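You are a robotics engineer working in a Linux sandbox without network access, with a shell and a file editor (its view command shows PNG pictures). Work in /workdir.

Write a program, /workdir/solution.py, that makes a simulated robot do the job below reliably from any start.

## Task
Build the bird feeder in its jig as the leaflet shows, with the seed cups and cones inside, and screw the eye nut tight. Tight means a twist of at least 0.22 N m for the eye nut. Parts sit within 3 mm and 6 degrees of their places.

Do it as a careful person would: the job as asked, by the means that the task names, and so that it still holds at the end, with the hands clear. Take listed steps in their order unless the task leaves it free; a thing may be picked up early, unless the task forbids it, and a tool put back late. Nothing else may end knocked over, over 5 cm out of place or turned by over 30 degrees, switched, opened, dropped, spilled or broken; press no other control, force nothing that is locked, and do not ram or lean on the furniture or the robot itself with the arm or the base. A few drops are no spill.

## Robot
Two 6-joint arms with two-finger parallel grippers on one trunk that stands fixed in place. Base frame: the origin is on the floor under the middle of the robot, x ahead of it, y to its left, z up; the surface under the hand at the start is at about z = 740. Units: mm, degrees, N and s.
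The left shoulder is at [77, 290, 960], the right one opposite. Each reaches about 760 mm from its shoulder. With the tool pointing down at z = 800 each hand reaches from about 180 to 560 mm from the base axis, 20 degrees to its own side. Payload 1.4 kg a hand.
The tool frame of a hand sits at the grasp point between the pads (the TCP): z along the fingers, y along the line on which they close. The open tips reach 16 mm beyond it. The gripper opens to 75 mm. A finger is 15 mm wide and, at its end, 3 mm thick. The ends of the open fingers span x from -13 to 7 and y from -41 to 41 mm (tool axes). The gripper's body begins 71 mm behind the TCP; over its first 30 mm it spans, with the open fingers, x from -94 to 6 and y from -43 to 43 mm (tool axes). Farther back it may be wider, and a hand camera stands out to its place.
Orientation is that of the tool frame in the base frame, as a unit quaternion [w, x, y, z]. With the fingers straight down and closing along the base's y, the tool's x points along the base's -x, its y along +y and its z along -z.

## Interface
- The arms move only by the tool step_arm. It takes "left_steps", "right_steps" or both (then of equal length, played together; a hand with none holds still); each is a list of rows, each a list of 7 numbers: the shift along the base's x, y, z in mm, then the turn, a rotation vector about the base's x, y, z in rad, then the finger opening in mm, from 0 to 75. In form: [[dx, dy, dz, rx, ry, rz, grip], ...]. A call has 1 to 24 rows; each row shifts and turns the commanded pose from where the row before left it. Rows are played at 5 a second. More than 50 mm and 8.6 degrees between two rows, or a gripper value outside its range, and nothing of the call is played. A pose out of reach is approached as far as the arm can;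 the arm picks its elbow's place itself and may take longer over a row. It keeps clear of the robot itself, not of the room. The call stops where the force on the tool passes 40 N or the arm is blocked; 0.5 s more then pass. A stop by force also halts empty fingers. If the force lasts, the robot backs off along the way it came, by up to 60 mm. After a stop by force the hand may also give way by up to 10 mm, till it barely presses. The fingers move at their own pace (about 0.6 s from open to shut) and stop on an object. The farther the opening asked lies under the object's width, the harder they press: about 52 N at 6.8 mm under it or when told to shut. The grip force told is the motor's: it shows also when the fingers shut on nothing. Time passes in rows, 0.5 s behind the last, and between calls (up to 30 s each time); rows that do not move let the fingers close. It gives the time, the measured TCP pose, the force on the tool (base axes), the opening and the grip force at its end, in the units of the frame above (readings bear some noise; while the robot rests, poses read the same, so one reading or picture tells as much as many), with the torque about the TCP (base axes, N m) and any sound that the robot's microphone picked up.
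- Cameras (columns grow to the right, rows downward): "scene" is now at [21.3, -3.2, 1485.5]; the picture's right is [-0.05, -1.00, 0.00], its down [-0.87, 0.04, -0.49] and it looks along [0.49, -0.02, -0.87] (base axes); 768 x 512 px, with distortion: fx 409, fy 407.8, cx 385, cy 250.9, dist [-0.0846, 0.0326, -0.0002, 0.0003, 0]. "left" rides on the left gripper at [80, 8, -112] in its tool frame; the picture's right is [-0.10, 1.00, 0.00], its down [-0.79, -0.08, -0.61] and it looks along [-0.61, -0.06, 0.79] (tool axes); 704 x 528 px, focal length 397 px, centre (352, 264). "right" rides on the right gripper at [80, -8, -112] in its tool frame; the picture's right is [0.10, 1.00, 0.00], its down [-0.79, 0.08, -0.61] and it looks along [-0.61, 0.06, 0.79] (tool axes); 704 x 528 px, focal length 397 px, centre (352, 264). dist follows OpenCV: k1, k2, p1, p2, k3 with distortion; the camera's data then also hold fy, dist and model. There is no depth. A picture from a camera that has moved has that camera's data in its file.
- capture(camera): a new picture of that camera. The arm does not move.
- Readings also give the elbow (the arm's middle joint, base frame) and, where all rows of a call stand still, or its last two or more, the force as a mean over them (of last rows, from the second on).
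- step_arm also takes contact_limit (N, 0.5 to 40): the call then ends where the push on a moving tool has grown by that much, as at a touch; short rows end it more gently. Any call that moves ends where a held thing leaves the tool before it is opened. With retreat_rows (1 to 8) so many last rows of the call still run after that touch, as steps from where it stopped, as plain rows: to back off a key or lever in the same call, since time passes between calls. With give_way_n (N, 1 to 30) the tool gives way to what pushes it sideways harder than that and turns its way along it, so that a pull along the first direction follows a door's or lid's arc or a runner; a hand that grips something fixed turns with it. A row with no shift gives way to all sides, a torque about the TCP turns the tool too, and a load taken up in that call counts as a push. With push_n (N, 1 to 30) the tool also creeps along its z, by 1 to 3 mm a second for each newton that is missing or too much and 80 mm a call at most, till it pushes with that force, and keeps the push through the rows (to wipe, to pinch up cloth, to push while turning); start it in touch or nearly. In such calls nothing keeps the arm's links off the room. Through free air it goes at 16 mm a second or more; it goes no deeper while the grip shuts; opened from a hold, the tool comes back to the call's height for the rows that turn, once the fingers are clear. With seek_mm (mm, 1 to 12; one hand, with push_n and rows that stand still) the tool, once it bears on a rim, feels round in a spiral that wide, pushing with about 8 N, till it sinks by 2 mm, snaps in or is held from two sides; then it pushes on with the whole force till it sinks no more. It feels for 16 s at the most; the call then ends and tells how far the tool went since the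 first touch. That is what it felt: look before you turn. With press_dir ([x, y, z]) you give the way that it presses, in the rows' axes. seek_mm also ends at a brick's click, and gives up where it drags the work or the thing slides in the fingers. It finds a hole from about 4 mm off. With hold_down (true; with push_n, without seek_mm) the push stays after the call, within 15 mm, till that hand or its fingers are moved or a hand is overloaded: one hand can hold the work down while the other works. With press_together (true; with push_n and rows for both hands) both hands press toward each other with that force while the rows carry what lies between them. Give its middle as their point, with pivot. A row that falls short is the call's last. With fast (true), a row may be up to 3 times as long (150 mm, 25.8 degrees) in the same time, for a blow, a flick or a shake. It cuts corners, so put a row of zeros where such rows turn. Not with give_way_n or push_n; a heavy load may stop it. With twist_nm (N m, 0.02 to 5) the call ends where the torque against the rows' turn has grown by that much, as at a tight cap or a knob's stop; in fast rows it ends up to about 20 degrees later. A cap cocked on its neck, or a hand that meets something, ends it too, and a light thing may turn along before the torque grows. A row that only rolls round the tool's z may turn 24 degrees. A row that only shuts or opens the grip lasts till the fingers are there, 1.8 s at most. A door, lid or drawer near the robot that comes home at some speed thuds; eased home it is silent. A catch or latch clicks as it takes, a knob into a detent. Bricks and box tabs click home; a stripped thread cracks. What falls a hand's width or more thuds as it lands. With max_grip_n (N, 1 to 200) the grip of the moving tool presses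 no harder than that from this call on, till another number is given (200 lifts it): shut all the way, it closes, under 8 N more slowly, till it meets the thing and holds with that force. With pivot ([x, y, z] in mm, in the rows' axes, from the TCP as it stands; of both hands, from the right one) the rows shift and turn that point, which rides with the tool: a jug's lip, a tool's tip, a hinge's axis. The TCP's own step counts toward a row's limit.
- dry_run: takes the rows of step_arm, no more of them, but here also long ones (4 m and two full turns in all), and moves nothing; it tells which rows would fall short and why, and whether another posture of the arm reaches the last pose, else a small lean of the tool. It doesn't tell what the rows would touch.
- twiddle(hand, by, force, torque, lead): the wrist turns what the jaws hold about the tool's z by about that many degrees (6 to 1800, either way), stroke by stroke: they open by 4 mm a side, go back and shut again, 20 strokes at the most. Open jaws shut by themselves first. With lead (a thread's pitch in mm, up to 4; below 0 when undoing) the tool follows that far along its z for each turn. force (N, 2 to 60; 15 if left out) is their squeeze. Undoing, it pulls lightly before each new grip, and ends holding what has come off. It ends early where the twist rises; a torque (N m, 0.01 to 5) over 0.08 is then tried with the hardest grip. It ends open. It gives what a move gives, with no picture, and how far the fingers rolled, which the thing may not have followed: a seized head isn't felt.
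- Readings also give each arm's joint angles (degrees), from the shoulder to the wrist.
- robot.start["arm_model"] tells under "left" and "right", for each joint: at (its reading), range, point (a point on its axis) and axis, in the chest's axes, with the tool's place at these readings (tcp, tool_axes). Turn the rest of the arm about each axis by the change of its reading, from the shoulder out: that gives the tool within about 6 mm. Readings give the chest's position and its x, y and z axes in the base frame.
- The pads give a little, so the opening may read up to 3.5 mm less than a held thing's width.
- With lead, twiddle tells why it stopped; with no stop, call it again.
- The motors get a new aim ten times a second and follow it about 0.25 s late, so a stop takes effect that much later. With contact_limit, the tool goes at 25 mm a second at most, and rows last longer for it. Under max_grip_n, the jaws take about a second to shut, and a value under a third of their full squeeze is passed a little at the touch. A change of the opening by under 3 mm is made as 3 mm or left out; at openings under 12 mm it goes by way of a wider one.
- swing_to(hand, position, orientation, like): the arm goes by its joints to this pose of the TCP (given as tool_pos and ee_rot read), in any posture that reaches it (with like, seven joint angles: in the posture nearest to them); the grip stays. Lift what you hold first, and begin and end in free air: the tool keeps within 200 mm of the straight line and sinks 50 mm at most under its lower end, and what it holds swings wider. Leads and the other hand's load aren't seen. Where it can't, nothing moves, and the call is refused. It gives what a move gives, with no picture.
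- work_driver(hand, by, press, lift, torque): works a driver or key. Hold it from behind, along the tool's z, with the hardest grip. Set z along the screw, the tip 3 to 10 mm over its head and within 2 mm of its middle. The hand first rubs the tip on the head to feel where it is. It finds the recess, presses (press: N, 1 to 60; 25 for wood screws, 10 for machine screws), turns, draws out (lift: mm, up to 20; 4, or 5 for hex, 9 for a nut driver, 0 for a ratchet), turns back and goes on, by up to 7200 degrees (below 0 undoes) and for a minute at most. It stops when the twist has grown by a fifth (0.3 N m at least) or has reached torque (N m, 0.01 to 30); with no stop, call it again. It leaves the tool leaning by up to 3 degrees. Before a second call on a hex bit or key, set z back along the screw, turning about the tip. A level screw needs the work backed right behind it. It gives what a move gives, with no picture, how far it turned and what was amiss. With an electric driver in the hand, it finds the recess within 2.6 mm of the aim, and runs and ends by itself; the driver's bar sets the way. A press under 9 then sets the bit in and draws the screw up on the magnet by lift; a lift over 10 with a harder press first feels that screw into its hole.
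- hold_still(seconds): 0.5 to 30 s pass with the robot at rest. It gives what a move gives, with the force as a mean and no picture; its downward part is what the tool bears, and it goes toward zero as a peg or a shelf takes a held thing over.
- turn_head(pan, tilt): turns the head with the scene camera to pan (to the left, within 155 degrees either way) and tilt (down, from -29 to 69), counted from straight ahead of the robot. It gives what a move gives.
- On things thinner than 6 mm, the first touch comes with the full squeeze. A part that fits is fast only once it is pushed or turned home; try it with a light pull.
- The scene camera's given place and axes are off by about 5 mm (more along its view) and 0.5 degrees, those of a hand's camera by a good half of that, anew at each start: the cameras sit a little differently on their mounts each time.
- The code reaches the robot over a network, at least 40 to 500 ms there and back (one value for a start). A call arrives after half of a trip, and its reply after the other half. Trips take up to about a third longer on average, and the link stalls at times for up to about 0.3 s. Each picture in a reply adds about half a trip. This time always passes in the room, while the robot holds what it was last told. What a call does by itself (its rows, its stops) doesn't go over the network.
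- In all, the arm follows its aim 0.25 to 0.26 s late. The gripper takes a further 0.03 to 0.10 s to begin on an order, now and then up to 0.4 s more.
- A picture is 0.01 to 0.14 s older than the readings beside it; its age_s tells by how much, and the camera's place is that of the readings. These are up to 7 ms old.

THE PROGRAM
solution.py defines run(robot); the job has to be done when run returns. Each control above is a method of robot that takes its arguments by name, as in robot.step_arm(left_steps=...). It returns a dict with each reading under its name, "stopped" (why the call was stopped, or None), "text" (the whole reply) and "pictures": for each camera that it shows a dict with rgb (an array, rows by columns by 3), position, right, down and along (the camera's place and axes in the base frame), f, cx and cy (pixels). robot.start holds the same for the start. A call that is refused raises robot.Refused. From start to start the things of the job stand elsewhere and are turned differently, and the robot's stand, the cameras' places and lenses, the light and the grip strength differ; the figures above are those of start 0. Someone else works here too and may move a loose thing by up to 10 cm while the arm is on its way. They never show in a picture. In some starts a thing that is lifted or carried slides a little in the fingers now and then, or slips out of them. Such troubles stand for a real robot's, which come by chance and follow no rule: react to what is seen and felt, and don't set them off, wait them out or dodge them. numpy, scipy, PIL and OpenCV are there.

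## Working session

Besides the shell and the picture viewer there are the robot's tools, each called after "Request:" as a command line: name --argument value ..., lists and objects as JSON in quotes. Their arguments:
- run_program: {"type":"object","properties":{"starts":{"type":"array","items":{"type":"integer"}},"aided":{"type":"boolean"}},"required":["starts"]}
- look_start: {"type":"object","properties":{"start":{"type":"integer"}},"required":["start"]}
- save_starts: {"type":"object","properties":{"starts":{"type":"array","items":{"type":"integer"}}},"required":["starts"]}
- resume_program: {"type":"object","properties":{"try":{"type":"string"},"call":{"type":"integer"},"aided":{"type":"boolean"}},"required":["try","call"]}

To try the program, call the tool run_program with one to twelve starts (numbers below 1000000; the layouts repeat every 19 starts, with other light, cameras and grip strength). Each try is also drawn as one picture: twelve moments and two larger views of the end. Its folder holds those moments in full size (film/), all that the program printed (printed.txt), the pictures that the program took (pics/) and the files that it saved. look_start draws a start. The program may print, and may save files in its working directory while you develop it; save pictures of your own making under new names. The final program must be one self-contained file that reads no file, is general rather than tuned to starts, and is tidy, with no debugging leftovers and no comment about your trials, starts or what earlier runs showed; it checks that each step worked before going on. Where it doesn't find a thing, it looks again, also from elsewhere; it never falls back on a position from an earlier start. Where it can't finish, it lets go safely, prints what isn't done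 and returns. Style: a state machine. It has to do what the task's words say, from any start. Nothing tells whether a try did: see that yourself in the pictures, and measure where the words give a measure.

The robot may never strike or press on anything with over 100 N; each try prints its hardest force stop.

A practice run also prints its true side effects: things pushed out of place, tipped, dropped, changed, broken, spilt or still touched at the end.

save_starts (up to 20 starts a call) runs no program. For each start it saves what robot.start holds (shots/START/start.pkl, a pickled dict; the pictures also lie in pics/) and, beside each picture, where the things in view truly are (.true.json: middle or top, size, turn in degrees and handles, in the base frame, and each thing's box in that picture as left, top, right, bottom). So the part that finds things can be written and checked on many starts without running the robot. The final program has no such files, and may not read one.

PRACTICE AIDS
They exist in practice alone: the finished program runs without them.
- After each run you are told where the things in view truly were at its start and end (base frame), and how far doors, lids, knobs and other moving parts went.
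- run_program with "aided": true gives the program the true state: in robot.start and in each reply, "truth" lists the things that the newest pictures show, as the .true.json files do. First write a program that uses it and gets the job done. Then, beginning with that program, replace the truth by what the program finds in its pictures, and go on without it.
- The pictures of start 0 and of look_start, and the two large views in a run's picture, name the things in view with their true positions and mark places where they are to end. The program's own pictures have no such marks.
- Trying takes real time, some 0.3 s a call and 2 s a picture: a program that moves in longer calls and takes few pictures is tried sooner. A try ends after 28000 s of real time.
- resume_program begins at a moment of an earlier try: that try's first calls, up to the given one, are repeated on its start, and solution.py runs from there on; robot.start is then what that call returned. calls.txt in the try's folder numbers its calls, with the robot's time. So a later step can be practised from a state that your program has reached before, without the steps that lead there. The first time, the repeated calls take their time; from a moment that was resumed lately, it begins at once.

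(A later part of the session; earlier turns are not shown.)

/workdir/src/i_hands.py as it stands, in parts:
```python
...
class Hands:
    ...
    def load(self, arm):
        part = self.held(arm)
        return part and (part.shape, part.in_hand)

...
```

```bash
cd /workdir; cat src/i_hands.py
```

```text
# ---------------------------------------------------------------- the hands' moves

def axes_along(way):
    first = unit(np.cross(Y, way))
    return np.array([first, np.cross(way, first), way]).T


class Hands:
    """Moves that keep clear of what the world holds."""

    def __init__(self, drive, world):
        self.drive, self.world = drive, world
        self.exits = {arm: [] for arm in drive.arms}

    def held(self, arm):
        return next((part for part in self.world.parts if part.holder is arm), None)

    def load(self, arm):
        part = self.held(arm)
        return part and (part.shape, part.in_hand)

    def try_go(self, arm, pose):
        room, load = self.world.room(arm), self.load(arm)
        postures = room.clearance(arm, pose, arm.width, load) >= 2 and route(room, arm, arm.joints(pose), arm.width, load)
        if postures:
            self.drive.sweep(arm, postures)
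        return bool(postures)

    def park(self, arm):
        poses = [frame((280, -450 * SIDE[arm.hand], height), np.diag([-1.0, 1.0, -1.0])) for height in (1010, 1060)]
        return any(gap(arm.pose, pose)[0] < 20 or self.try_go(arm, pose) for pose in poses)

    def go(self, arm, pose, *coming):
        """Brings the tool to the pose; the other arm makes room for that and for the poses that are to come."""
        other = self.drive.other(arm)
        crowded = Room([], (), arm_skin(other, other.pose, other.width))
        if min(crowded.clearance(arm, goal, 75, self.load(arm)) for goal in (pose, *coming)) < FREE or not self.try_go(arm, pose):
            self.park(other)
            if not self.try_go(arm, pose):
                raise Trouble("no way was found for the arm")

    def watch(self, arm, points, side, ignore=(), coming=(), **span):
        """Puts the hand where its camera sees most of the points, best along the side; returns whether it is there."""
        target = points.mean(0)
        poses = np.vstack([viewpoints(arm, target, **span), arm.pose[None]])
        cameras, q = poses @ arm.mount, arm.joints(poses)
        sight = target - cameras[:, :3, 3]
        bound = (1.5 * (1 - abs(unit(sight) @ side)) ** 2 + np.linalg.norm(sight, axis=1) / 200 + np.exp(-slack(q) / 8)
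                 + np.linalg.norm(q - arm.q, axis=1) / 300 + RNG.random(len(q)) * 0.1)
        bound[-1] -= 0.4
        room = self.world.room(arm, coming=coming)
        hiders = [body for body in self.world.bodies()[:-2] if body not in ignore]
        other = self.drive.other(arm)
        hiders.append(Body(gripper(round(other.width)), coming[-1] if coming else other.pose))
        costs = np.full(len(poses), np.inf)
        for k in np.argsort(bound):
            if bound[k] > costs.min() or np.isfinite(costs).sum() > 60:
                break
            if room.clearance(arm, poses[k], arm.width) >= FREE:
                local = apply(inverse(cameras[k]), points)
                seen = in_sight(cameras[k, :3, 3], points, hiders + [Body(gripper(round(arm.width), False), poses[k])])
                seen &= (abs(local[:, :2]) < local[:, 2:] * (0.85, 0.63)).all(1)
                costs[k] = bound[k] - 2 * np.log(seen.mean() + 1e-3)
        return any(k == len(poses) - 1 or self.try_go(arm, poses[k]) for k in np.argsort(costs)[:3] if costs[k] < 9)

    def see(self, arms, part):
        if part.holder and part.holder.width < EMPTY:
            raise Trouble(f"the {part.kind.name} has slipped out")
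        if not self.world.look(arms, part):
            raise Trouble(f"the {part.kind.name} is not seen where it should be")

    def leave(self, arm):
        """Goes back out of a tight place the way that was noted for it."""
        while self.exits[arm]:
            self.drive.line(arm, *self.exits[arm], pace=7)
            self.exits[arm] = []

    def grasp(self, part, hold):
        """Brings the open fingers round the part and shuts them; returns False if it lies too far off for this hold."""
        drive, arm, giver = self.drive, hold.arm, part.holder
        grasp = hold.grasp if giver else inverse(part.pose) @ hold.pose
        back, eyes = twist_between(hold.pose, hold.empty_out), [arm, giver] if giver else [arm]
        if not giver:
            self.go(arm, hold.empty_out, hold.pose)
            part.cov = part.cov + (spread(1, 0.5) if part.traced else resting_doubt(part.kind, part.pose))
        elif not self.try_go(arm, hold.empty_out):
            raise Trouble("no way was found for the second hand")
        drive.set_grip(arm, hold.opening)
        self.see(eyes, part)
        goal = part.pose @ grasp
        mm, degrees = gap(goal, hold.pose)
        if mm > 3 or degrees > 3:
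            room = self.world.room(None, [part])
            if mm > 15 or degrees > 15 or min(room.clearance(arm, nudged(goal, back * k / 4), hold.opening) for k in range(5)) < 0:
                return False
        self.exits[arm] = [nudged(goal, back)]
        drive.line(arm, nudged(goal, back), nudged(goal, back * 6 / np.linalg.norm(back[:3])), contact_limit=15)
        self.see(eyes, part)
        drive.glide(arm, part.pose @ grasp, 4)
        drive.relax(arm)
        offset = lever(-inverse(grasp)[:3, 3]) @ twist_between(inverse(grasp), inverse(arm.pose) @ part.pose)
        drive.set_grip(arm, 0, max_grip_n=part.kind.squeeze)
        note("shut", offset * [1, 1, 1, 57, 57, 57], arm.width, hold.width, arm.force)
        if not max(hold.width - 5, EMPTY) < arm.width < hold.width + 3:
            drive.set_grip(arm, hold.opening)
            raise Trouble(f"the fingers missed the {part.kind.name}")
        part.holder, part.width, part.traced = arm, arm.width, False
        part.in_hand = nudged(np.eye(4), offset * (1, 0, 1, 0, 1, 0)) @ inverse(grasp)
        part.play = lever(part.in_hand[:3, 3]) @ spread((2, 0.5, 2), (1.2, 3, 1.2)) @ lever(part.in_hand[:3, 3]).T
        self.exits[arm] = []
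        return True

    def lift(self, part, hold):
        arm = part.holder
        self.exits[arm] = [nudged(arm.pose, twist_between(hold.pose, hold.corner)), hold.outside(arm.pose, True)]
        part.travel, part.way = 0.0, -Z
        self.leave(arm)
        self.see([arm], part)

    def let_go(self, part, hold):
        """Opens the fingers round a part that rests or is held by the other hand, and draws the hand back."""
        arm = hold.arm
        self.drive.relax(arm)
        self.world.refresh()
        if part.holder is arm:
            part.holder, part.cov = None, spread(1.5, 1.5)
        self.exits[arm] = [hold.outside(arm.pose, False)]
        self.drive.set_grip(arm, hold.opening)
        self.leave(arm)

    def hand_over(self, part, giver, taker):
        self.go(giver.arm, giver.pose)
        if self.grasp(part, taker):
            self.let_go(part, giver)
            self.see([taker.arm, giver.arm], part)
        idle = self.drive.other(part.holder)
        self.drive.set_grip(idle, AJAR)
        self.park(idle)

    def bring(self, part, hold, way):
        """Carries a held part to just before its place; returns the arms whose cameras see it there."""
        arm, other = hold.arm, self.drive.other(hold.arm)
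        self.go(arm, hold.loaded_out, hold.pose)
        before = hold.corner @ part.in_hand
        side = unit(np.cross(way, (arm.pose @ arm.mount)[:3, 3] - before[:3, 3]))
        watched = self.watch(other, apply(before, part.shape.skin[::5]), side, [part], (hold.pose, hold.corner))
        return [arm, other] if watched else [arm]

    def set_down(self, part, hold):
        arm = hold.arm
        self.go(arm, hold.loaded_out, hold.pose)
        self.exits[arm] = [arm.pose]
        for height in (12, 4):
            self.world.look([arm], part)
            self.drive.line(arm, moved(hold.part, height * Z) @ inverse(part.in_hand), contact_limit=15)
        self.drive.glide(arm, moved(hold.part, -2 * Z) @ inverse(part.in_hand), 5)
        self.let_go(part, hold)
        part.cov = resting_doubt(part.kind, part.pose)
        self.see([arm], part)
        self.drive.set_grip(arm, AJAR)


class Fitting:
    """Leads a part into its seat, and measures how far it is from home."""

    def __init__(self, hands, part, seat, hold, eyes):
        self.hands, self.drive, self.world = hands, hands.drive, hands.world
        self.part, self.seat, self.hold, self.eyes, self.arm = part, seat, hold, eyes, hold.arm
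        self.way = self.world.kit[:3, :3] @ seat.way
        self.home = moved(hold.part, self.way * hold.stop)
        self.nose = apply(self.world.kit @ seat.pose, np.array(seat.nose, float))
        self.feet = self.nose + np.outer(SIGNS, (self.world.kit @ seat.pose)[:3, 0]) * seat.reach

    def tool(self, short, offset=np.zeros(6)):
        """The tool's pose with the part that far short of home, and off by a twist about its nose."""
        pose = nudged(self.home, lever(self.home[:3, 3] - self.nose) @ offset)
        return moved(pose, -self.way * short) @ inverse(self.part.in_hand)

    def errors(self):
        """For the two feet, how far they are from home: across the way twice, and along it."""
        self.world.refresh()
        return (apply(self.part.pose @ inverse(self.home), self.feet) - self.feet) @ axes_along(self.way)

    def short(self):
        return -self.errors()[:, 2].min()

    def aside(self, size):
        """A random twist that moves the feet across the way by about so many mm."""
        draw = RNG.standard_normal(3) * size
        return np.r_[axes_along(self.way)[:, :2] @ draw[:2], self.way * draw[2] / max(1.5 * self.seat.reach, 50)]

    def enter(self, gate):
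        """Gets the part past a gate; where it meets the rim instead, it is lifted and tried a little aside."""
        depth = max(gate - 5, self.hold.stop - 1)
        for attempt in range(14):
            offset = self.aside(min(0.25 * attempt, 1.4))
            if attempt:
                self.drive.settle(self.arm, self.tool(gate + 3), 3)
            self.hands.see(self.eyes, self.part)
            for _ in range(3):
                self.drive.settle(self.arm, self.tool(gate + 2.5, offset), int(abs(self.short() - gate - 2.5) / 3) + 2)
                self.tell("hover")
                if gap(self.arm.pose, self.tool(gate + 2.5, offset))[0] < 1.3:
                    break
            self.drive.glide(self.arm, self.tool(depth, offset), 8)
            self.tell("down ")
            if self.short() < gate - 1.5:
                self.hands.see(self.eyes, self.part)
                self.tell("seen ")
                if self.short() < gate - 2.2:
                    return
        raise Trouble(f"the {self.part.kind.name} did not go in")

    def advance(self, goal, beyond=0.0):
        """Leads the part on till it is that far short of home; the less it moves, the more it is pushed and jiggled."""
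        push = 0.0
        while push < 15 and self.short() > goal + 1.2:
            short = self.short()
            step = min(short - goal + beyond, 3 if push else 14)
            self.drive.glide(self.arm, self.tool(short - step, self.aside(push / 12)), int(step / 2) + 2,
                             self.arm.strain(self.nose - self.way * short, self.way * push))
            self.tell("push %.0f" % push)
            if short - self.short() < 0.5 * min(step, short - goal):
                push += 3 + push / 4
        if push:
            self.drive.glide(self.arm, self.tool(self.short()))

    def regrip(self):
        """Takes a part that is partly in farther back, so that the hand can push it the rest of the way."""
        arm, part = self.arm, self.part
        self.drive.relax(arm)
        self.drive.set_grip(arm, self.hold.opening)
        self.drive.settle(arm, moved(arm.pose, -self.way * self.short()), 4)
        self.drive.set_grip(arm, 0)
        part.in_hand = inverse(arm.pose) @ part.pose
        self.hands.see(self.eyes, part)

    def run(self):
        arm, seat, stop = self.arm, self.seat, self.hold.stop
        before = self.tool(seat.travel + 5 + 0.03 * seat.reach)
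        self.hands.exits[arm] = [before, arm.pose]
        self.drive.line(arm, before, contact_limit=15)
        for gate in seat.gates:
            if gate < seat.travel:
                self.advance(gate + 4)
            if gate > stop and self.short() > gate - 2.2:
                self.enter(gate)
        if stop and abs(self.way[2]) < 0.5:
            self.advance(stop)
            self.regrip()
            stop = 0
        self.advance(stop, 0.0 if stop else 1.5)

    def seated(self):
        """Whether the part, once it is let go, is seen in its seat; it is then noted there."""
        part, place = self.part, self.world.kit @ self.seat.pose
        self.home = min((place @ twin for twin in part.kind.twins), key=lambda pose: gap(pose, part.pose)[1])
        if part.kind.round:
            self.home = unspun(self.home, part.pose)
        self.tell("END  ")
        middles = [apply(pose, part.shape.centre) for pose in (part.pose, self.home)]
        if self.short() > 2.4 or np.linalg.norm(middles[0] - middles[1]) > 3.2 or gap(part.pose, self.home)[1] > 6:
            return False
        part.seat, part.pose, part.traced = self.seat, self.home, part.kind is not CONE
        return True


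class Screwing:
    """Turns the eye nut down the rod in strokes: the leaning hand swings round the rod, lets go and swings back."""

    OPENING = 50

    def __init__(self, hands, nut):
        self.hands, self.drive, self.world, self.nut = hands, hands.drive, hands.world, nut
        self.arm, self.lean, self.first, self.last = self.plan()

    def height(self):
        return (inverse(self.world.kit) @ self.nut.pose)[2, 3]

    def spin(self):
        return np.degrees(np.arctan2(*(inverse(self.world.kit) @ self.nut.pose)[1::-1, 0]))

    def tool(self, lean, azimuth, height):
        return self.world.kit @ shift(z=height + EYE) @ turn(Z, azimuth) @ turn(Y, 180 - lean) @ shift(1.3, 0, -6)

    def plan(self):
        """The arm, its lean, and the azimuths between which it swings."""
        room, azimuths, options = self.world.room(None, [self.nut]), np.arange(-140, 141, 10), []
        for arm, lean in itertools.product(self.drive.arms, range(20, 70, 5)):
            tools = np.array([[self.tool(lean, azimuth, height) for azimuth in azimuths] for height in (ROD_TOP, NUT_HOME)])
            costs = stretch(slack(arm.joints(tools)).min(0) - 4) + (lean / 45) ** 2
            costs += [cramp(room.clearance(arm, tool, self.OPENING) - 5) if cost < 9 else 0 for tool, cost in zip(tools[1], costs)]
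            options += [(costs[k:k + count + 1].max() + 15 / count, arm, lean, azimuths[k + count], azimuths[k])
                        for count in (9, 18) for k in range(len(azimuths) - count)]
        cost, *choice = min(options, key=lambda option: option[0])
        if cost > 15:
            raise Trouble("no hand can turn the eye nut")
        return choice

    def swing(self, start, end, heights, pace, **options):
        count = int(abs(end - start) / pace) + 3
        speed = np.minimum(np.minimum(np.arange(1, count + 1), np.arange(count, 0, -1)) / 3, 1)
        shares = np.cumsum(speed) / speed.sum()
        tools = [self.tool(self.lean, start + share * (end - start), np.interp(share, (0, 1), heights)) for share in shares]
        self.drive.follow(self.arm, self.arm.joints(np.array(tools)), **options)
```

```bash
cd /workdir; cat src/j_build.py; cat dev/hook.py; cat dev/mk.sh; cat dev/fake.py dev/p2.py dev/p3.py dev/p4.py dev/p5.py dev/all.py dev/viz.py
```

```text
# ---------------------------------------------------------------- the job

def survey_pose(target):
    x = 0.5 * target[0] + 110
    tilt = np.degrees(np.arctan2(target[0] - x + 95, 380)) - 20
    return shift(x, target[1], 980) @ turn(Y, 180 - tilt)


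class Builder:
    """The state machine; each state does one thing and returns the next state."""

    MOST_TROUBLES, MOST_ROUNDS = 8, 30

    def __init__(self, robot):
        self.robot = robot
        self.drive = Drive(robot)
        self.world = World(robot, self.drive)
        self.hands = Hands(self.drive, self.world)
        self.seat = self.part = self.leg = self.fitting = self.blocked = None
        self.scans, self.troubles, self.rounds = [], 0, 0

    def run(self, state):
        while state:
            try:
                state = state()
            except (Trouble, self.robot.Refused) as trouble:
                print(f"Trouble: {trouble}.")
                self.troubles += 1
                state = self.recover if self.troubles <= self.MOST_TROUBLES else None

    def open_seats(self):
        taken = [part.seat for part in self.world.parts]
        return [seat for step in LEAFLET_STEPS for seat in step if seat not in taken]

    # ---- finding things

    def wake(self):
        for arm in self.drive.arms:
            self.hands.park(arm)
        for pan, tilt in ((0, 60), (0, 52), (15, 60), (-15, 60), (0, 68)):
            if self.world.find_kit(self.world.capture("scene")):
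                for arm in self.drive.arms:
                    self.world.calibrate_mount(arm)
                return self.survey
            self.robot.turn_head(pan=pan, tilt=tilt)
        print("The jig was not found.")
        return None

    def table_places(self, step):
        places = apply(self.world.kit, np.array(list(itertools.product(range(-215, 160, step), range(-560, 560, step), [0]))))
        floor = self.world.floor()
        return np.c_[places[:, :2], floor.heights[floor.cells(places)] + 10]

    def scan_from(self, arm):
        self.world.look([arm])
        self.scans.append(self.world.scan(self.world.views[arm], arm.hand))

    def survey(self):
        """Looks over the whole table."""
        world, hands = self.world, self.hands
        for arm in self.drive.arms:
            hands.park(arm)
        view = world.capture("scene")
        view.cov = spread(8, 1.5)
        world.locate(view, world.bodies())
        self.scans = [world.scan(view, "scene")]
        for arm, x in itertools.product(self.drive.arms, (-110, 100)):
            if hands.try_go(arm, survey_pose(apply(world.kit, np.array([x, -SIDE[arm.hand] * 280, 0])))):
                self.scan_from(arm)
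        world.confirm(self.scans)
        return self.search

    def search(self):
        """Looks for the missing parts in the pictures; then also from nearby, where one may be or least has been seen."""
        world, places, visited = self.world, self.table_places(20), np.zeros((0, 3))
        for _ in range(10):
            guess = world.take_stock(self.scans, self.table_places(5))
            if not world.missing:
                break
            neighbours = np.linalg.norm(places[:, None, :2] - places[:, :2], axis=2) < 70
            unseen = neighbours @ np.exp(-2 * sum(scan.sharpness(places) for scan in self.scans))
            targets = ([apply(guess.pose, guess.shape.centre)] if guess else []) + list(places[np.argsort(-unseen)])
            target = next(each for each in targets if np.linalg.norm(visited - each, axis=1).min(initial=np.inf) > 60)
            visited = np.vstack([visited, target])
            for arm in self.drive.arms[::1 if target[1] > 0 else -1]:
                if self.hands.watch(arm, target + SPHERE[:40] * (30, 30, 4), Z, distances=(230, 300, 380)):
                    self.scan_from(arm)
                    break
        self.scans = []
        return self.choose

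    # ---- planning

    def grasps(self, kind):
        """The grasps of a kind; after troubles their costs are blurred, so that another one gets its turn."""
        poses, widths, costs = kind.grasps
        return [poses, widths, costs + 1.5 * self.troubles * RNG.random(len(costs))]

    def source(self, part, room):
        sunk = room.ground(part.pose[:3, 3]) - apply(part.pose, part.shape.corners)[:, 2].min()
        return Spot(room, part.kind, self.grasps(part.kind), [moved(part.pose, np.clip(sunk, 0, 2) * Z)], part.way, part.travel)

    def target(self, room, grasps):
        seat, kit = self.seat, self.world.kit
        nose = shift(*seat.nose)
        poses = [kit @ seat.pose @ nose @ turn(X, -roll) @ turn(Z, spin) @ inverse(nose) for roll in seat.rolls for spin in seat.spins]
        costs = np.repeat(0.3 * np.array(seat.rolls), len(seat.spins))
        return Spot(room, seat.kind, grasps, poses, kit[:3, :3] @ seat.way, seat.travel, (4, 2), seat.stops, costs)

    def free_places(self, part):
        """Where the part can be laid without being in the way of the perches or of the part that it has blocked."""
        kit = self.world.kit
        kept = [Body(PERCH.shape, kit @ moved(seat.pose, -40 * seat.way)) for seat in self.open_seats() if seat.kind is PERCH]
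        places = self.world.floor([part], kept).free_places(part.kind, part.kind.rests, kit)
        return [(cost + self.rounds * RNG.random(), pose) for cost, pose in places
                if not self.blocked or self.nearness(self.blocked, Body(part.shape, pose)) > 20]

    def nearness(self, leg, body):
        return min(hold.nearness(self.seat.kind.shape, body) for hold in (leg.first, leg.last))

    def candidates(self):
        """The loose parts that suit the seat, the nearest to the jig first.

        That one is the only choice if it lies on the jig, or is a slat, which the growing roof would shut in.
        """
        offsets = {part: abs((inverse(self.world.kit) @ part.pose)[:2, 3]).max()
                   for part in self.world.loose() if part.kind is self.seat.kind}
        parts = sorted(offsets, key=offsets.get)
        return parts[:1] if parts and (offsets[parts[0]] < 110 or parts[0].kind is SLAT and self.troubles < 3) else parts

    def detour(self, part, source, room, target):
        """A first leg for a part that no hand can bring straight to its seat: to the other hand, or to the mat."""
        arms = self.drive.arms
        finders = (lambda: best_relay(arms, source, room, self.free_places(part), target),
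                   lambda: best_handover(arms, source, room, target))
        return next(filter(None, (finder() for finder in finders[::-1 if part.kind.long else 1])), None)

    def choose(self):
        """Picks the next seat of the leaflet, and the part and hold that suit it best."""
        world, arms, seats = self.world, self.drive.arms, self.open_seats()
        if not seats:
            return None
        if seats[0] is not self.seat:
            self.seat, self.troubles, self.rounds = seats[0], 0, 0
        self.count_round()
        self.blocked, self.leg, world.margin = None, None, 3.0 / (1 + self.troubles)
        parts = self.candidates()
        if not parts:
            raise Trouble(f"no {self.seat.kind.name} is in sight")
        target = self.target(world.room(None, parts if len(parts) == 1 else ()), self.grasps(self.seat.kind))
        for part in parts:
            leg = best_transfer(arms, self.source(part, world.room(None, [part])), target, self.leg.cost - 5 if self.leg else 22)
            if leg:
                self.part, self.leg = part, leg
        return self.take if self.leg and self.leg.cost < 9 else self.make_way

    def make_way(self):
        """Plans as if no other part lay about; if one is then in the way, it is put aside first."""
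        world, arms, direct = self.world, self.drive.arms, self.leg
        rooms = [world.room(None, [part, *world.strays()]) for part in self.candidates()]
        options = [(part, self.source(part, room), room) for part, room in zip(self.candidates(), rooms)]
        target = self.target(rooms[0], self.grasps(self.seat.kind))
        finders = (lambda part, source, room: best_transfer(arms, source, target, direct.cost - 4 if direct else 22),
                   lambda part, source, room: self.detour(part, source, room, target),
                   lambda part, source, room: best_relay(arms, source, room, self.free_places(part)))
        plans = ((finder(*option), option[0]) for finder in finders[:1 if direct else 3] for option in options)
        leg, part = next((plan for plan in plans if plan[0]), (direct, self.part))
        if not leg:
            raise Trouble(f"no way was found to take a {self.seat.kind.name}")
        blockers = [other for other in world.strays() if other is not part and self.nearness(leg, other) < world.margin + 1]
        if leg is direct or not blockers:
            self.leg, self.part = leg, part
            return self.take
        self.blocked = leg
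        for blocker in blockers:
            room = world.room(None, [blocker])
            aside = best_relay(arms, self.source(blocker, room), room, self.free_places(blocker))
            if aside:
                self.leg, self.part = aside, blocker
                return self.take
        self.blocked = None
        if not direct:
            raise Trouble(f"the {blockers[0].kind.name} is in the way and can't be moved")
        return self.take

    def count_round(self):
        self.rounds += 1
        if self.rounds > self.MOST_ROUNDS:
            self.troubles = self.MOST_TROUBLES
            raise Trouble(f"the {self.seat.kind.name} gets no nearer to its seat")

    def carry(self):
        """Decides where the part in hand goes next, as it is truly held."""
        self.count_round()
        part, arms = self.part, self.drive.arms
        room = self.world.room(None, [part])
        held, self.leg = InHand(part, arms), None
        if not self.blocked and self.troubles % 3 != 2:
            self.leg = best_transfer(arms, held, self.target(room, held.grasps), 40)
            if self.leg:
                return self.fit
            self.leg = self.detour(part, held, room, self.target(room, self.grasps(part.kind)))
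        self.leg = self.leg or best_relay(arms, held, room, self.free_places(part))
        if not self.leg:
            raise Trouble(f"the {part.kind.name} can't be put anywhere as it is held")
        return self.hand_over if self.leg.taker else self.set_down

    # ---- doing

    def take(self):
        hold = self.leg.first
        if not self.hands.grasp(self.part, hold):
            self.drive.set_grip(hold.arm, AJAR)
            return self.choose
        self.hands.lift(self.part, hold)
        return self.carry

    def hand_over(self):
        self.hands.hand_over(self.part, self.leg.second, self.leg.taker)
        return self.carry

    def set_down(self):
        self.hands.set_down(self.part, self.leg.second)
        self.troubles += self.troubles % 3 == 2
        return self.choose

    def fit(self):
        part, hold = self.part, self.leg.second
        eyes = self.hands.bring(part, hold, self.world.kit[:3, :3] @ self.seat.way)
        self.hands.see(eyes, part)
        if max(gap(hold.grasp, inverse(part.in_hand))) > 4:
            return self.carry
        self.fitting = Fitting(self.hands, part, self.seat, hold, eyes)
        self.fitting.run()
        part.travel, part.way = self.seat.travel, self.fitting.way
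        self.hands.let_go(part, hold)
        return self.check

    def check(self):
        fitting = self.fitting
        self.hands.see(fitting.eyes, self.part)
        self.drive.set_grip(fitting.arm, AJAR)
        if not fitting.seated():
            raise Trouble(f"the {self.part.kind.name} is not quite in its seat")
        print(f"A {self.part.kind.name} is in.")
        return self.choose

    def recover(self):
        """Gets the hands into free air, and goes on from what they still hold."""
        for arm in self.drive.arms:
            part = self.hands.held(arm)
            if part and arm.width < EMPTY:
                self.world.lose(part)
            self.hands.leave(arm)
            if not self.hands.held(arm):
                self.drive.set_grip(arm, AJAR)
        return self.carry if self.part and self.part.holder else self.survey


# ---- development only
import pickle, time, traceback, resource
np.set_printoptions(precision=2, suppress=True, linewidth=220)
LOG = {'calls': [], 'looks': [], 'snaps': {}}
WALL = {}
class Rec:
    def __init__(s, robot): s._r = robot; s.start = robot.start; s.Refused = robot.Refused; s.n = 0; s.last = robot.start
    def __getattr__(s, name):
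        def f(**k):
            t = time.time(); r = getattr(s._r, name)(**k); s.n += 1; WALL[name] = WALL.get(name, 0) + time.time() - t
            if 'left_tool_pos' in r: s.last = r
            LOG['calls'].append((s.n, name, k, {a: b for a, b in r.items() if a != 'pictures'}))
            if r.get('stopped'): print('   [%d] stopped:' % s.n, r['stopped'])
            elif 'out of reach' in r.get('text', ''): print('   [%d] OUT OF REACH' % s.n)
            if 'heard:' in r.get('text', ''): print('   [%d] heard:' % s.n, r['text'].split('heard:')[1][:60].strip())
            return r
        return f
def note(*a): print('   ' + ' '.join(str(np.round(x, 1)) if isinstance(x, (np.ndarray, float)) else str(x) for x in a))
def tell(self, tag):
    e = self.errors()
    note(tag, (e[0] if not self.seat.reach else e.ravel()), 'tilt', axes_along(self.way).T @ twist_between(self.home, self.part.pose)[3:] * 57.3, 'F', self.arm.force)
Fitting.tell = tell
_capture = World.capture
def capture(self, camera):
    v = _capture(self, camera); v.n = self.robot.n; v.camera = camera; return v
World.capture = capture
_look = World.look
VERBOSE = True
def look(self, arms, part=None):
    before = {a: a.camera() for a in arms}; pre = part and (part.holder.pose @ part.in_hand if part.holder else part.pose)
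    out = _look(self, arms, part); views = self.views
    txt = ''
    for k, (a, v) in enumerate(views.items()):
        e = twist_between(before[a][0], v.pose)
        txt += ' %s#%d d%.1f/%.1f' % (a.hand[0], v.n, np.linalg.norm(e[:3]), np.degrees(np.linalg.norm(e[3:])))
    if part: txt += ' | %s s%.2f' % (np.round(twist_between(pre, part.pose) * [1, 1, 1, 57.3, 57.3, 57.3], 1), self.support)
    if VERBOSE: print('      look' + txt)
    LOG['looks'].append(dict(views=[(v.n, v.camera, v.pose) for v in views.values()], kit=self.kit,
        parts=[(p.kind.name, p.pose, p is part) for p in self.parts], arms={a.hand: (a.q, a.pose, a.width, a.mount, a.state.copy()) for a in self.drive.arms},
        before={a.hand: before[a][:2] for a in arms}))
    return out
World.look = look
_best_guess = best_guess
def best_guess(*a):
    s, p = _best_guess(*a); p.score = s; return s, p
def dump(): pickle.dump(LOG, open('log.pkl', 'wb'))
def run(robot):
    t = time.time()
    try: main(Rec(robot))
    except Exception: print(traceback.format_exc())
    print('wall %.0f' % (time.time() - t), {k: round(v) for k, v in WALL.items()}, 'cpu %.0f' % time.process_time(), 'MB', resource.getrusage(0).ru_maxrss // 1024)
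    dump()
KINDS = {k.name: k for k in (PERCH, CUP, CONE, GABLE, RAIL, BEAM, SLAT, BOARD, BEAD, NUT)}
SEATS = [s for step in LEAFLET_STEPS for s in step]
def snapshot(w):
    return pickle.dumps(dict(n=w.robot.n, kit=w.kit, arms=[dict(a.__dict__) for a in w.drive.arms], extra=w.tints, missing=[k.name for k in w.missing],
        parts=[dict(p.__dict__, shape=None, kind=p.kind.name, seat=p.seat and SEATS.index(p.seat) + 1, holder=p.holder and p.holder.hand) for p in w.parts]))
def restore(w, blob):
    S = pickle.loads(blob); w.set_kit(S['kit']); w.robot.n = S['n']; w.tints = S['extra']; w.missing = [KINDS[k] for k in S['missing']]
    for a, d in zip(w.drive.arms, S['arms']): a.__dict__.update(d)
    w.parts = []
    for d in S['parts']:
        k = KINDS[d['kind']]; p = Part(k.shape, d['pose']); p.__dict__.update(d, shape=k.shape, kind=k, seat=d['seat'] and SEATS[d['seat'] - 1], holder=d['holder'] and w.drive.arms[HANDS.index(d['holder'])]); w.parts.append(p)
def where(w, p): return (inverse(w.kit) @ p.pose)[:3, 3].round().astype(int)
def wrap(name, before=None, after=None):
    old = getattr(Builder, name)
    def new(self, *a):
        t = time.process_time()
        if before: before(self)
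        out = old(self, *a)
        if after: after(self, out, time.process_time() - t)
        return out
    new.__name__ = name; setattr(Builder, name, new)
def snap(b): LOG['snaps'][b.robot.n] = snapshot(b.world)
def planned(b, out, t):
    if out is None or out.__name__ in ('make_way', 'choose'): return
    leg = b.leg; h = leg.first if out.__name__ == 'take' else leg.second
    note('==' if out.__name__ == 'take' else '--', out.__name__, b.part.kind.name, where(b.world, b.part), 'for', SEATS.index(b.seat), 'call', b.robot.n, 'cost %.1f' % leg.cost, h.arm.hand,
         'g', h.grasp[:3, 3], 'z', leg.first.pose[:3, 2], leg.second.pose[:3, 2], 'stop', leg.second.stop, 'sl %.0f' % slack(h.arm.joints(leg.second.pose)),
         'BLOCKER' if b.blocked else 'HANDOVER' if leg.taker else '' if leg.second is leg.last else 'RELAY', '%.0fs' % t)
wrap('choose', snap, planned); wrap('make_way', None, planned); wrap('carry', snap, planned)
wrap('search', None, lambda b, out, t: note('survey', [(p.kind.name[-5:], round(float(getattr(p, 'score', 0)), 1), *map(int, where(b.world, p)), round(np.degrees(np.arccos(p.pose[2, 2].clip(-1, 1))))) for p in b.world.strays()], 'missing', [k.name for k in b.world.missing], '%.0fs' % t))
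#!/bin/bash
cd /workdir; cat "$@" > solution.py; python3 -c "
import runpy; g=runpy.run_path('solution.py'); assert 'run' in g; print('ok')"; python3 -m pyflakes solution.py 2>/dev/null | grep -i undefined; true
class Fake:
    class Refused(Exception): pass
    def __init__(s,n):
        s.start=pickle.load(open('/workdir/shots/%d/start.pkl'%n,'rb')); s.T={h:read_pose(s.start,h) for h in HANDS}; s.w={h:75. for h in HANDS}; s.t=0; s.n=0; s.min_width={h:0 for h in HANDS}
    def reply(s):
        r={'stopped':None,'text':'','time_s':s.t}
        for h in HANDS:
            r[h+'_tool_pos']=s.T[h][:3,3].copy(); r[h+'_ee_rot']=np.roll(Rotation.from_matrix(s.T[h][:3,:3]).as_quat(),1); r[h+'_grip_width']=s.w[h]; r[h+'_wrist_force']=[0,0,0]; r[h+'_moment']=[0,0,0]
        return r
    def step_arm(s,left_steps=(),right_steps=(),**k):
        s.n+=1
        for h,rows in zip(HANDS,(left_steps,right_steps)):
            assert len(rows)<=24
            for r in rows:
                r=np.array(r); assert np.linalg.norm(r[:3])<=50 and np.degrees(np.linalg.norm(r[3:6]))<=8.6,r
                s.T[h]=nudged(s.T[h],r[:6]); s.w[h]=max(r[6],s.min_width[h]); s.t+=.2
                if slack(joints_for(h,s.T[h]))<-1: print('   FAKE: out of reach',joints_for(h,s.T[h]))
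        s.t+=.6
        return s.reply()
    def turn_head(s,**k): return s.reply()
def fake_world(n):
    r=Fake(n); d=Drive(r); w=World(r,d); w.set_kit(shift(*JS[n%19],778)); return r,d,w,Hands(d,w)
# offline check of the whole logic with perfect eyes: python3 dev/p2.py "[0,1]"
exec(open('/workdir/dev/all.py').read()); exec(open('/workdir/dev/fake.py').read()); exec(open('/workdir/dev/hook.py').read())
F={**pickle.load(open('dev/found_a.pkl','rb')),**pickle.load(open('dev/found_b.pkl','rb'))}
def flook(self,arms,part=None): self.refresh(); return True
World.look=flook; Fitting.tell=lambda *a:None
_note=note
def note(*a):
    if a[0]!='shut': _note(*a)
_grasp=Hands.grasp
def fgrasp(self,part,hold):
    self.drive.robot.min_width[hold.arm.hand]=hold.width-1; return _grasp(self,part,hold)
Hands.grasp=fgrasp
_let=Hands.let_go
def flet(self,part,hold):
    self.drive.robot.min_width[hold.arm.hand]=0; return _let(self,part,hold)
Hands.let_go=flet
_seated=Fitting.seated
def fseated(self):
    self.part.pose=min((self.world.kit@self.seat.pose@t for t in self.part.kind.twins),key=lambda p:gap(p,self.part.pose)[1]); return _seated(self)
Fitting.seated=fseated
Builder.survey=lambda self:self.choose
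def setup(n):
    r=Fake(n); b=Builder(r); w=b.world; w.set_kit(shift(*JS[n%19],778)); w.missing=[]
    for name,p in F[n%19+19]:
        k=KINDS[name]; w.parts.append(Part(k.shape,w.kit@p,spread(1,1),False,k))
    for a in b.drive.arms: b.hands.park(a); b.drive.set_grip(a,AJAR)
    return b
if __name__=='__main__':
  for n in eval(sys.argv[1]):
    t=time.time(); b=setup(n); print('=====',n,JS[n%19],flush=True); b.run(b.choose); print('open',len(b.open_seats()),'calls',b.robot.n,'sim %.0f'%b.robot.t,'cpu %.0f'%(time.time()-t),flush=True)
__name__='x'; exec(open('/workdir/dev/p2.py').read())
def upto(n,k):
    b=setup(n); w=b.world
    for seat in SEATS[:k]:
        p=next(p for p in w.loose() if p.kind is seat.kind); p.seat=seat; p.pose=w.kit@seat.pose
    b.seat=SEATS[k]; return b
def d(h): return 'g%s z%s gz%s c%.1f st%d sl%d'%(h.grasp[:3,3].round(),h.pose[:3,2].round(1),h.grasp[:3,2].round(1),h.cost,h.stop,slack(h.arm.joints(h.pose)))
for n,k in eval(sys.argv[1]):
    b=upto(n,k); seat=SEATS[k]; part=[p for p in b.world.loose() if p.kind is seat.kind][-1]; print('==',n,seat.kind.name,seat.pose[:3,3]); room=b.world.room(None,[part])
    for arm in b.drive.arms:
        S,T=list(b.source(part,room).ranked(arm)),list(b.target(room,part.kind.grasps).ranked(arm))
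        print(arm.hand,len(S),len(T),'of',len(part.kind.grasps[0]))
        for name,H in (('src',S),('tgt',T)):
            for c,h in H[:2]: print('    ',name,d(h))
# why do holds fail: python3 dev/p4.py "[(n,k,'tgt'|'src')]"
__name__='x'; exec(open('/workdir/dev/p2.py').read())
import collections
def upto(n,k):
    b=setup(n); w=b.world
    for seat in SEATS[:k]:
        p=next(p for p in w.loose() if p.kind is seat.kind); p.seat=seat; p.pose=w.kit@seat.pose
    b.seat=SEATS[k]; return b
def why(self, arm, grasp, width, choice):
    part, room = self.poses[choice], self.room
    pose, travel = part @ grasp, self.travel - self.stops[choice] + 4
    if room.clearance(arm, pose, width + 2 * self.gaps[-1]) < self.need: return 'at'
    least = min(room.clearance(arm, moved(pose, -self.way * step), width) for step in np.linspace(0, travel, int(travel / 12) + 2))
    if least < self.need: return 'travel'
    back, home = -pose[:3, 2], unit((arm_base(arm.hand) - pose[:3, 3]) * (1, 1, 0))
    corner = moved(pose, -self.way * travel)
    loaded = room.way_out(arm, corner, (Z - self.way, Z, Z + home, Z + back, back, *(Z + 2 * s * X for s in SIGNS)), width, (self.kind.shape, inverse(grasp)), self.need - 0.3)
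    if loaded is None: return 'loaded'
    return 'ok' if self.try_hold(arm,grasp,width,choice) else 'empty'
if len(sys.argv)>1:
  for n,k,which,strays in eval(sys.argv[1]):
    b=upto(n,k); seat=SEATS[k]; part=[p for p in b.world.loose() if p.kind is seat.kind][-1]; print('==',n,seat.kind.name,seat.pose[:3,3],which); room=b.world.room(None,[part]+([] if strays else b.world.strays()))
    S=b.target(room,part.kind.grasps) if which=='tgt' else b.source(part,room)
    for arm in b.drive.arms:
        B=S.bound(arm); C=collections.defaultdict(list)
        for i,c in zip(*np.nonzero(np.isfinite(B))):
            C[why(S,arm,S.grasps[0][i],S.grasps[1][i],c)].append((B[i,c],i,c))
        print(arm.hand,{k:len(v) for k,v in C.items()})
        for k,v in C.items():
            c,i,j=min(v); T=S.poses[j]@S.grasps[0][i]; print('    ',k,'%.1f'%c,'g',S.grasps[0][i][:3,3],'z',T[:3,2],'x',T[:3,0],'q',arm.joints(T).round())
# run the logic offline from seat k on, for m seats: python3 dev/p5.py "[(n,k,m)]"
import sys; _args=sys.argv[1]; sys.argv=sys.argv[:1]
exec(open('/workdir/dev/p4.py').read())
for n,k,m in eval(_args):
    t=time.time(); b=upto(n,k); print('=====',n,JS[n%19],k,flush=True); b.MOST_TROUBLES=1
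    old=b.open_seats; b.open_seats=lambda:[s for s in old() if SEATS.index(s)<k+m]
    b.run(b.choose); print('open',len(b.open_seats()),'calls',b.robot.n,'sim %.0f'%b.robot.t,'cpu %.0f'%(time.time()-t),flush=True)
import glob as _g
for _f in sorted(_g.glob('/workdir/src/*.py')): exec(compile(open(_f).read(),_f,'exec'))
exec(open('/workdir/dev/viz.py').read())
JS={0:(445,-75),2:(445,-75),1:(495,-25),3:(445,-25),9:(445,-25),11:(445,-25),16:(445,-25),4:(495,-125),8:(495,-125),14:(495,-125),5:(395,75),6:(445,75),18:(445,75),7:(395,-25),10:(395,25),17:(395,25),12:(445,-125),13:(495,25),15:(495,-75)}
import json,glob,pickle,time,os,sys
np.set_printoptions(precision=2, suppress=True, linewidth=200)
def load(f):
    c=json.load(open(f[:-4]+'.json')); c['rgb']=cv2.imread(f)[...,::-1]; return c
def overlay(view,bodies,s=2,crop=None,traced=None,pitch=2,label=None):
    tr=Trace(view,bodies,traced,pitch)
    x0,y0,x1,y1=crop or (0,0,*view.size)
    im=view.rgb[y0:y1,x0:x1,::-1]; im=(im/np.percentile(im,99.5)).clip(0,1)**.8*255
    im=cv2.resize(im.astype(np.uint8),None,fx=s,fy=s,interpolation=cv2.INTER_CUBIC)
    for p in tr.pixels:
        q=((p-(x0,y0)+.5)*s-.5).round().astype(int)
        if 0<=q[0]<im.shape[1] and 0<=q[1]<im.shape[0]: im[q[1],q[0]]=(255,255,0)
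    if label: cv2.putText(im,label,(4,14),0,.5,(0,255,255),1)
    return im
def stack(ims,out='/workdir/pics/z.png',n=1):
    h=max(i.shape[0] for i in ims); w=max(i.shape[1] for i in ims)
    ims=[cv2.copyMakeBorder(i,0,(h-i.shape[0]) if n>1 else 0,0,w-i.shape[1],0) for i in ims]
    while len(ims)%n: ims.append(ims[0]*0)
    cv2.imwrite(out,np.vstack([np.hstack(ims[i:i+n]) for i in range(0,len(ims),n)]))
def run_log(d):
    L=pickle.load(open(d+'/log.pkl','rb')); fs=sorted(f for f in glob.glob(d+'/pics/*.png') if not os.path.basename(f).startswith('000'))
    fs.sort(key=lambda f:int(os.path.basename(f).split('_')[0]))
    L['pic']=dict(zip([c[0] for c in L['calls'] if c[1]=='capture'],fs)); return L
```

```bash
cd /workdir; cat dev/x8.py dev/x9.py dev/x7.py; ls runs | tail -5; ls runs/019_start50 | head; ls pics | head -50
```

```text
def note(*a): print('   ' + ' '.join(str(np.round(x, 1)) if isinstance(x, (np.ndarray, float)) else str(x) for x in a))
_choose = Builder.choose
def choose(self):
    LOG['snaps'][self.robot.n] = snapshot(self.world); return _choose(self)
Builder.choose = choose
def main(robot):
    b = Builder(robot)
    b.skipped = SEATS[13:]
    b.run()
def main(robot):
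    b = Builder(robot); w = b.world; d = b.drive; h = b.hands
    b.wake()
    arm = d.arms[1]; h.set = None
    d.set_grip(arm, AJAR)
    print(w.kit[:3, 3])
    for x in (-110, 100):
        h.try_go(arm, survey_pose(apply(w.kit, np.array([x, -100, 0])))); w.look([arm])
    for y in (-50, -220):
        for lean in (-10, 0, 10, 20, 30, 40, 50):
            goal = shift(320, y, 782) @ turn(Y, 180 - lean)
            first = twist_between(tool_pose(arm.hand, arm.aim), goal)
            r = robot.dry_run(right_steps=[[*map(float, first), 14.0]] + [[-6.0, 0, 0, 0, 0, 0, 14.0]] * 23)
            print(y, lean, r['text'][:400].replace('\n', ' '))
    for lean, z in ((10, 792), (0, 786), (20, 790)):
        goal = shift(320, -50, 840) @ turn(Y, 180 - lean)
        h.go(arm, goal); w.look([arm])
        d.line(arm, moved(goal, (z - 840) * Z)); w.look([arm])
        for k in range(14):
            try: d.line(arm, shift(314 - 6 * k, -50, z) @ turn(Y, 180 - lean), pace=2, contact_limit=12)
            except Trouble as t: print('T', t); print(robot.last['text'][:300]); break
            note(lean, (arm.pose[:3, 3] - w.kit[:3, 3] + (495, -25, 778)), 'read', tool_pose(arm.hand, arm.q)[:3, 3], 'err', twist_between(shift(314 - 6 * k, -50, z) @ turn(Y, 180 - lean), arm.pose) * [1, 1, 1, 57, 57, 57], arm.force)
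        w.look([arm]); note('end', (arm.pose[:3, 3] - w.kit[:3, 3] + (495, -25, 778)), arm.pose[:3, 2])
        robot.capture(camera='scene')
        d.line(arm, moved(arm.pose, 50 * X), moved(arm.pose, 50 * X + 50 * Z))
def main(robot):
    d=Drive(robot); w=World(robot,d); h=Hands(d,w); a=d.arms[0]
    base=np.diag([-1.0,1,-1,1])
    for P in (shift(420,200,900)@turn(Y,-15)@base, shift(480,50,930)@turn(Z,-30)@turn(Y,-45)@base):
        d.sweep(a,[a.joints(P)]); E=[[],[],[],[]]
        for k in range(8):
            d.line(a,moved(P,(RNG.uniform(-20,20),RNG.uniform(-20,20),30)),P); E[0].append(twist_between(P,a.pose))
            d.settle(a,P); E[1].append(twist_between(P,a.pose))
            d.settle(a,P); E[2].append(twist_between(P,a.pose))
            G=moved(P,-6*Z); d.glide(a,G,6); E[3].append(twist_between(G,a.pose))
        for n,e in zip(('line','settle','again','down'),E):
            e=np.array(e)*[1,1,1,57.3,57.3,57.3]; print(n,'mean',e.mean(0),'sd',e.std(0))
018_start45
019_start38
019_start50
019_start56
020_start20
calls.txt
film
film.png
log.pkl
pics
printed.txt
solution.py
a.png
all0.png
all12.png
all18.png
all6.png
b.png
c.png
m.png
y.pkl
y.png
z.pkl
z.png
z_ard.png
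z_cer.png
z_cup.png
z_nut.png
```

View /workdir/start0/pics/000_scene.png

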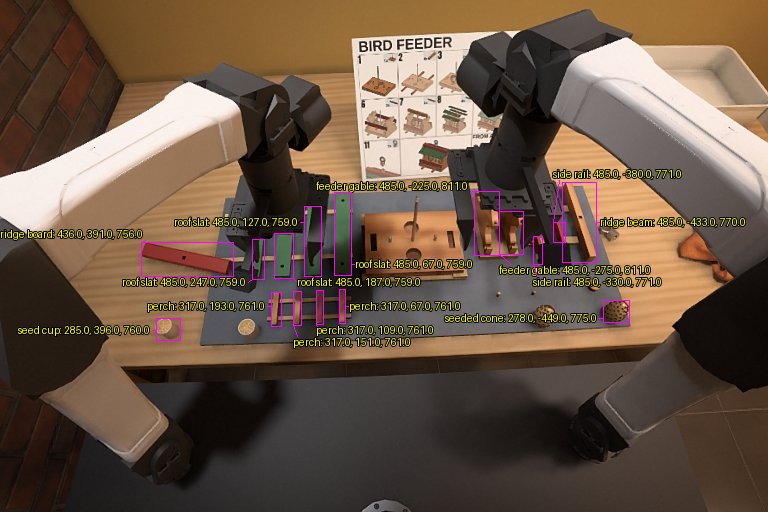

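```bash
cd /workdir; export OMP_NUM_THREADS=1; timeout 500 python3 dev/p4.py "[(11,17,'src',0),(11,17,'tgt',0),(14,17,'src',0),(14,17,'tgt',0),(18,17,'src',0),(15,17,'src',0)]"; python3 - <<'E'
import pickle,numpy as np
np.set_printoptions(precision=2,suppress=True)
F={**pickle.load(open('dev/found_a.pkl','rb')),**pickle.load(open('dev/found_b.pkl','rb'))}
for n in sorted(F):
    for name,p in F[n]:
        if name=='ridge board': print(n%19,p[:3,3],'up',p[2,:3],'x',p[:3,0])
E
```

```text
== 11 ridge board [  0.    0.  108.5] src
left {'at': 65, 'loaded': 78}
     at 0.4 g [36.1  0.  18. ] z [-0.01  0.04 -1.  ] x [-0.93 -0.38 -0.01] q [-22.  28. 125.  27.  93.   0.]
     loaded 0.3 g [71.9  0.  18. ] z [-0.01  0.04 -1.  ] x [-0.93 -0.38 -0.01] q [-22.  46.  92.  42.  93.   0.]
right {}
== 11 ridge board [  0.    0.  108.5] tgt
left {'at': 158, 'ok': 197, 'travel': 23}
     at 0.5 g [75.43  0.   12.2 ] z [-0.   -0.34 -0.94] x [-0.    0.94 -0.34] q [ 31.  39.  70.  60.  73. -57.]
     ok 0.5 g [76.2   0.   17.24] z [-0.   -0.34 -0.94] x [-0.    0.94 -0.34] q [ 31.  39.  69.  61.  73. -57.]
     travel 0.5 g [60.09  0.   16.34] z [-0.   -0.5  -0.87] x [-0.    0.87 -0.5 ] q [ 30.  35.  76.  52.  64. -57.]
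right {'at': 242, 'ok': 275, 'travel': 29}
     at 0.4 g [75.43  0.   12.2 ] z [ 0.    0.34 -0.94] x [-0.   -0.94 -0.34] q [ 26.  34.  79.  59.  72. -63.]
     ok 0.4 g [76.2   0.   17.24] z [ 0.    0.34 -0.94] x [-0.   -0.94 -0.34] q [ 25.  33.  78.  60.  72. -63.]
     travel 0.5 g [58.2   0.   17.24] z [ 0.    0.34 -0.94] x [-0.   -0.94 -0.34] q [ 28.  35.  75.  60.  72. -61.]
== 14 ridge board [  0.    0.  108.5] src
left {}
right {}
== 14 ridge board [  0.    0.  108.5] tgt
left {'at': 69, 'ok': 84, 'travel': 15}
     at 1.1 g [77.34  0.   10.66] z [-0.   -0.64 -0.77] x [-0.    0.77 -0.64] q [ 32.  53.  50.  53.  57. -51.]
     ok 3.7 g [77.34  0.   10.66] z [-0.   -0.64 -0.77] x [-0.    0.77 -0.64] q [ 32.  53.  48.  55.  57. -51.]
     travel 1.1 g [79.79  0.   15.13] z [-0.   -0.64 -0.77] x [-0.    0.77 -0.64] q [ 32.  53.  49.  54.  57. -51.]
right {'at': 282, 'ok': 350, 'travel': 34}
     at 0.5 g [19.36  0.   12.95] z [ 0.    0.34 -0.94] x [0.   0.94 0.34] q [ 8. 39. 76. 62. 70. 98.]
     ok 0.8 g [37.99  0.   17.84] z [ 0.    0.17 -0.98] x [0.   0.98 0.17] q [ 8. 39. 71. 68. 80. 99.]
     travel 0.6 g [-4.01  0.   17.31] z [ 0.    0.34 -0.94] x [-0.    0.94  0.34] q [  9.  40.  74.  63.  70. 100.]
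== 18 ridge board [  0.    0.  108.5] src
left {'at': 129}
     at 1.0 g [74.18  0.   17.8 ] z [ 0.05 -0.32 -0.95] x [-0.91  0.38 -0.17] q [-38.  64.  57.  68.  74. -64.]
right {}
== 15 ridge board [  0.    0.  108.5] src
left {'at': 56, 'loaded': 3}
     at 0.7 g [33.82  0.   -5.8 ] z [ 0.22  0.21 -0.95] x [-0.97  0.05 -0.22] q [  3.  66.  51.  51. 103.   0.]
     loaded 0.7 g [67.8   0.   -5.24] z [ 0.39  0.19 -0.9 ] x [-0.92  0.09 -0.38] q [  3.  64.  56.  37. 102.  -2.]
right {}
0 [ -6.47 464.29 -26.99] up [0.05 0.36 0.93] x [-0.28 -0.96  0.05]
1 [-18.69 451.86 -33.78] up [0.04 0.05 1.  ] x [-0.83 -0.55  0.04]
2 [ 40.1  437.66 -28.04] up [-0.09 -0.08  0.99] x [-0.68  0.73 -0.09]
3 [ 72.95 452.64 -32.21] up [0.05 0.01 1.  ] x [-0.02 -1.    0.05]
4 [ 97.22 400.88 -24.23] up [-0.09  0.01  1.  ] x [ 0.98  0.2  -0.09]
5 [120.67 439.77 -38.36] up [-0.01 -0.02  1.  ] x [-1.    0.05 -0.01]
6 [ 12.13 453.15 -28.61] up [0.05 0.31 0.95] x [-0.47 -0.88  0.05]
7 [-63.72 473.78 -36.6 ] up [-0.   -0.01  1.  ] x [-1.   -0.04 -0.  ]
8 [-58.27 392.96 -21.77] up [0.05 0.01 1.  ] x [ 0.98 -0.18  0.05]
9 [ 29.74 447.97 -30.35] up [0.08 0.29 0.95] x [-0.81 -0.58  0.08]
10 [ 39.44 382.11 -21.29] up [0.   0.01 1.  ] x [1. 0. 0.]
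11 [-105.56  445.47  -34.47] up [-0.01 -0.04  1.  ] x [-0.93 -0.38 -0.01]
12 [-39.22 458.66 -33.66] up [0.04 0.04 1.  ] x [-0.47 -0.88  0.04]
13 [ 39.61 382.26 -21.45] up [0.   0.01 1.  ] x [1. 0. 0.]
14 [-187.08  368.02  -33.24] up [-0.   -0.24  0.97] x [ 0.  1. -0.]
15 [ 48.16 384.09 -17.42] up [ 0.05 -0.21 -0.98] x [ 1.   -0.02  0.05]
16 [ 39.5  382.38 -21.5 ] up [-0.   -0.03  1.  ] x [-1. -0. -0.]
17 [101.89 450.3  -33.7 ] up [0.03 0.04 1.  ] x [-0.86 -0.51  0.03]
18 [ 31.82 451.03 -34.09] up [ 0.01 -0.27  0.96] x [ 0.9  -0.43  0.01]
```

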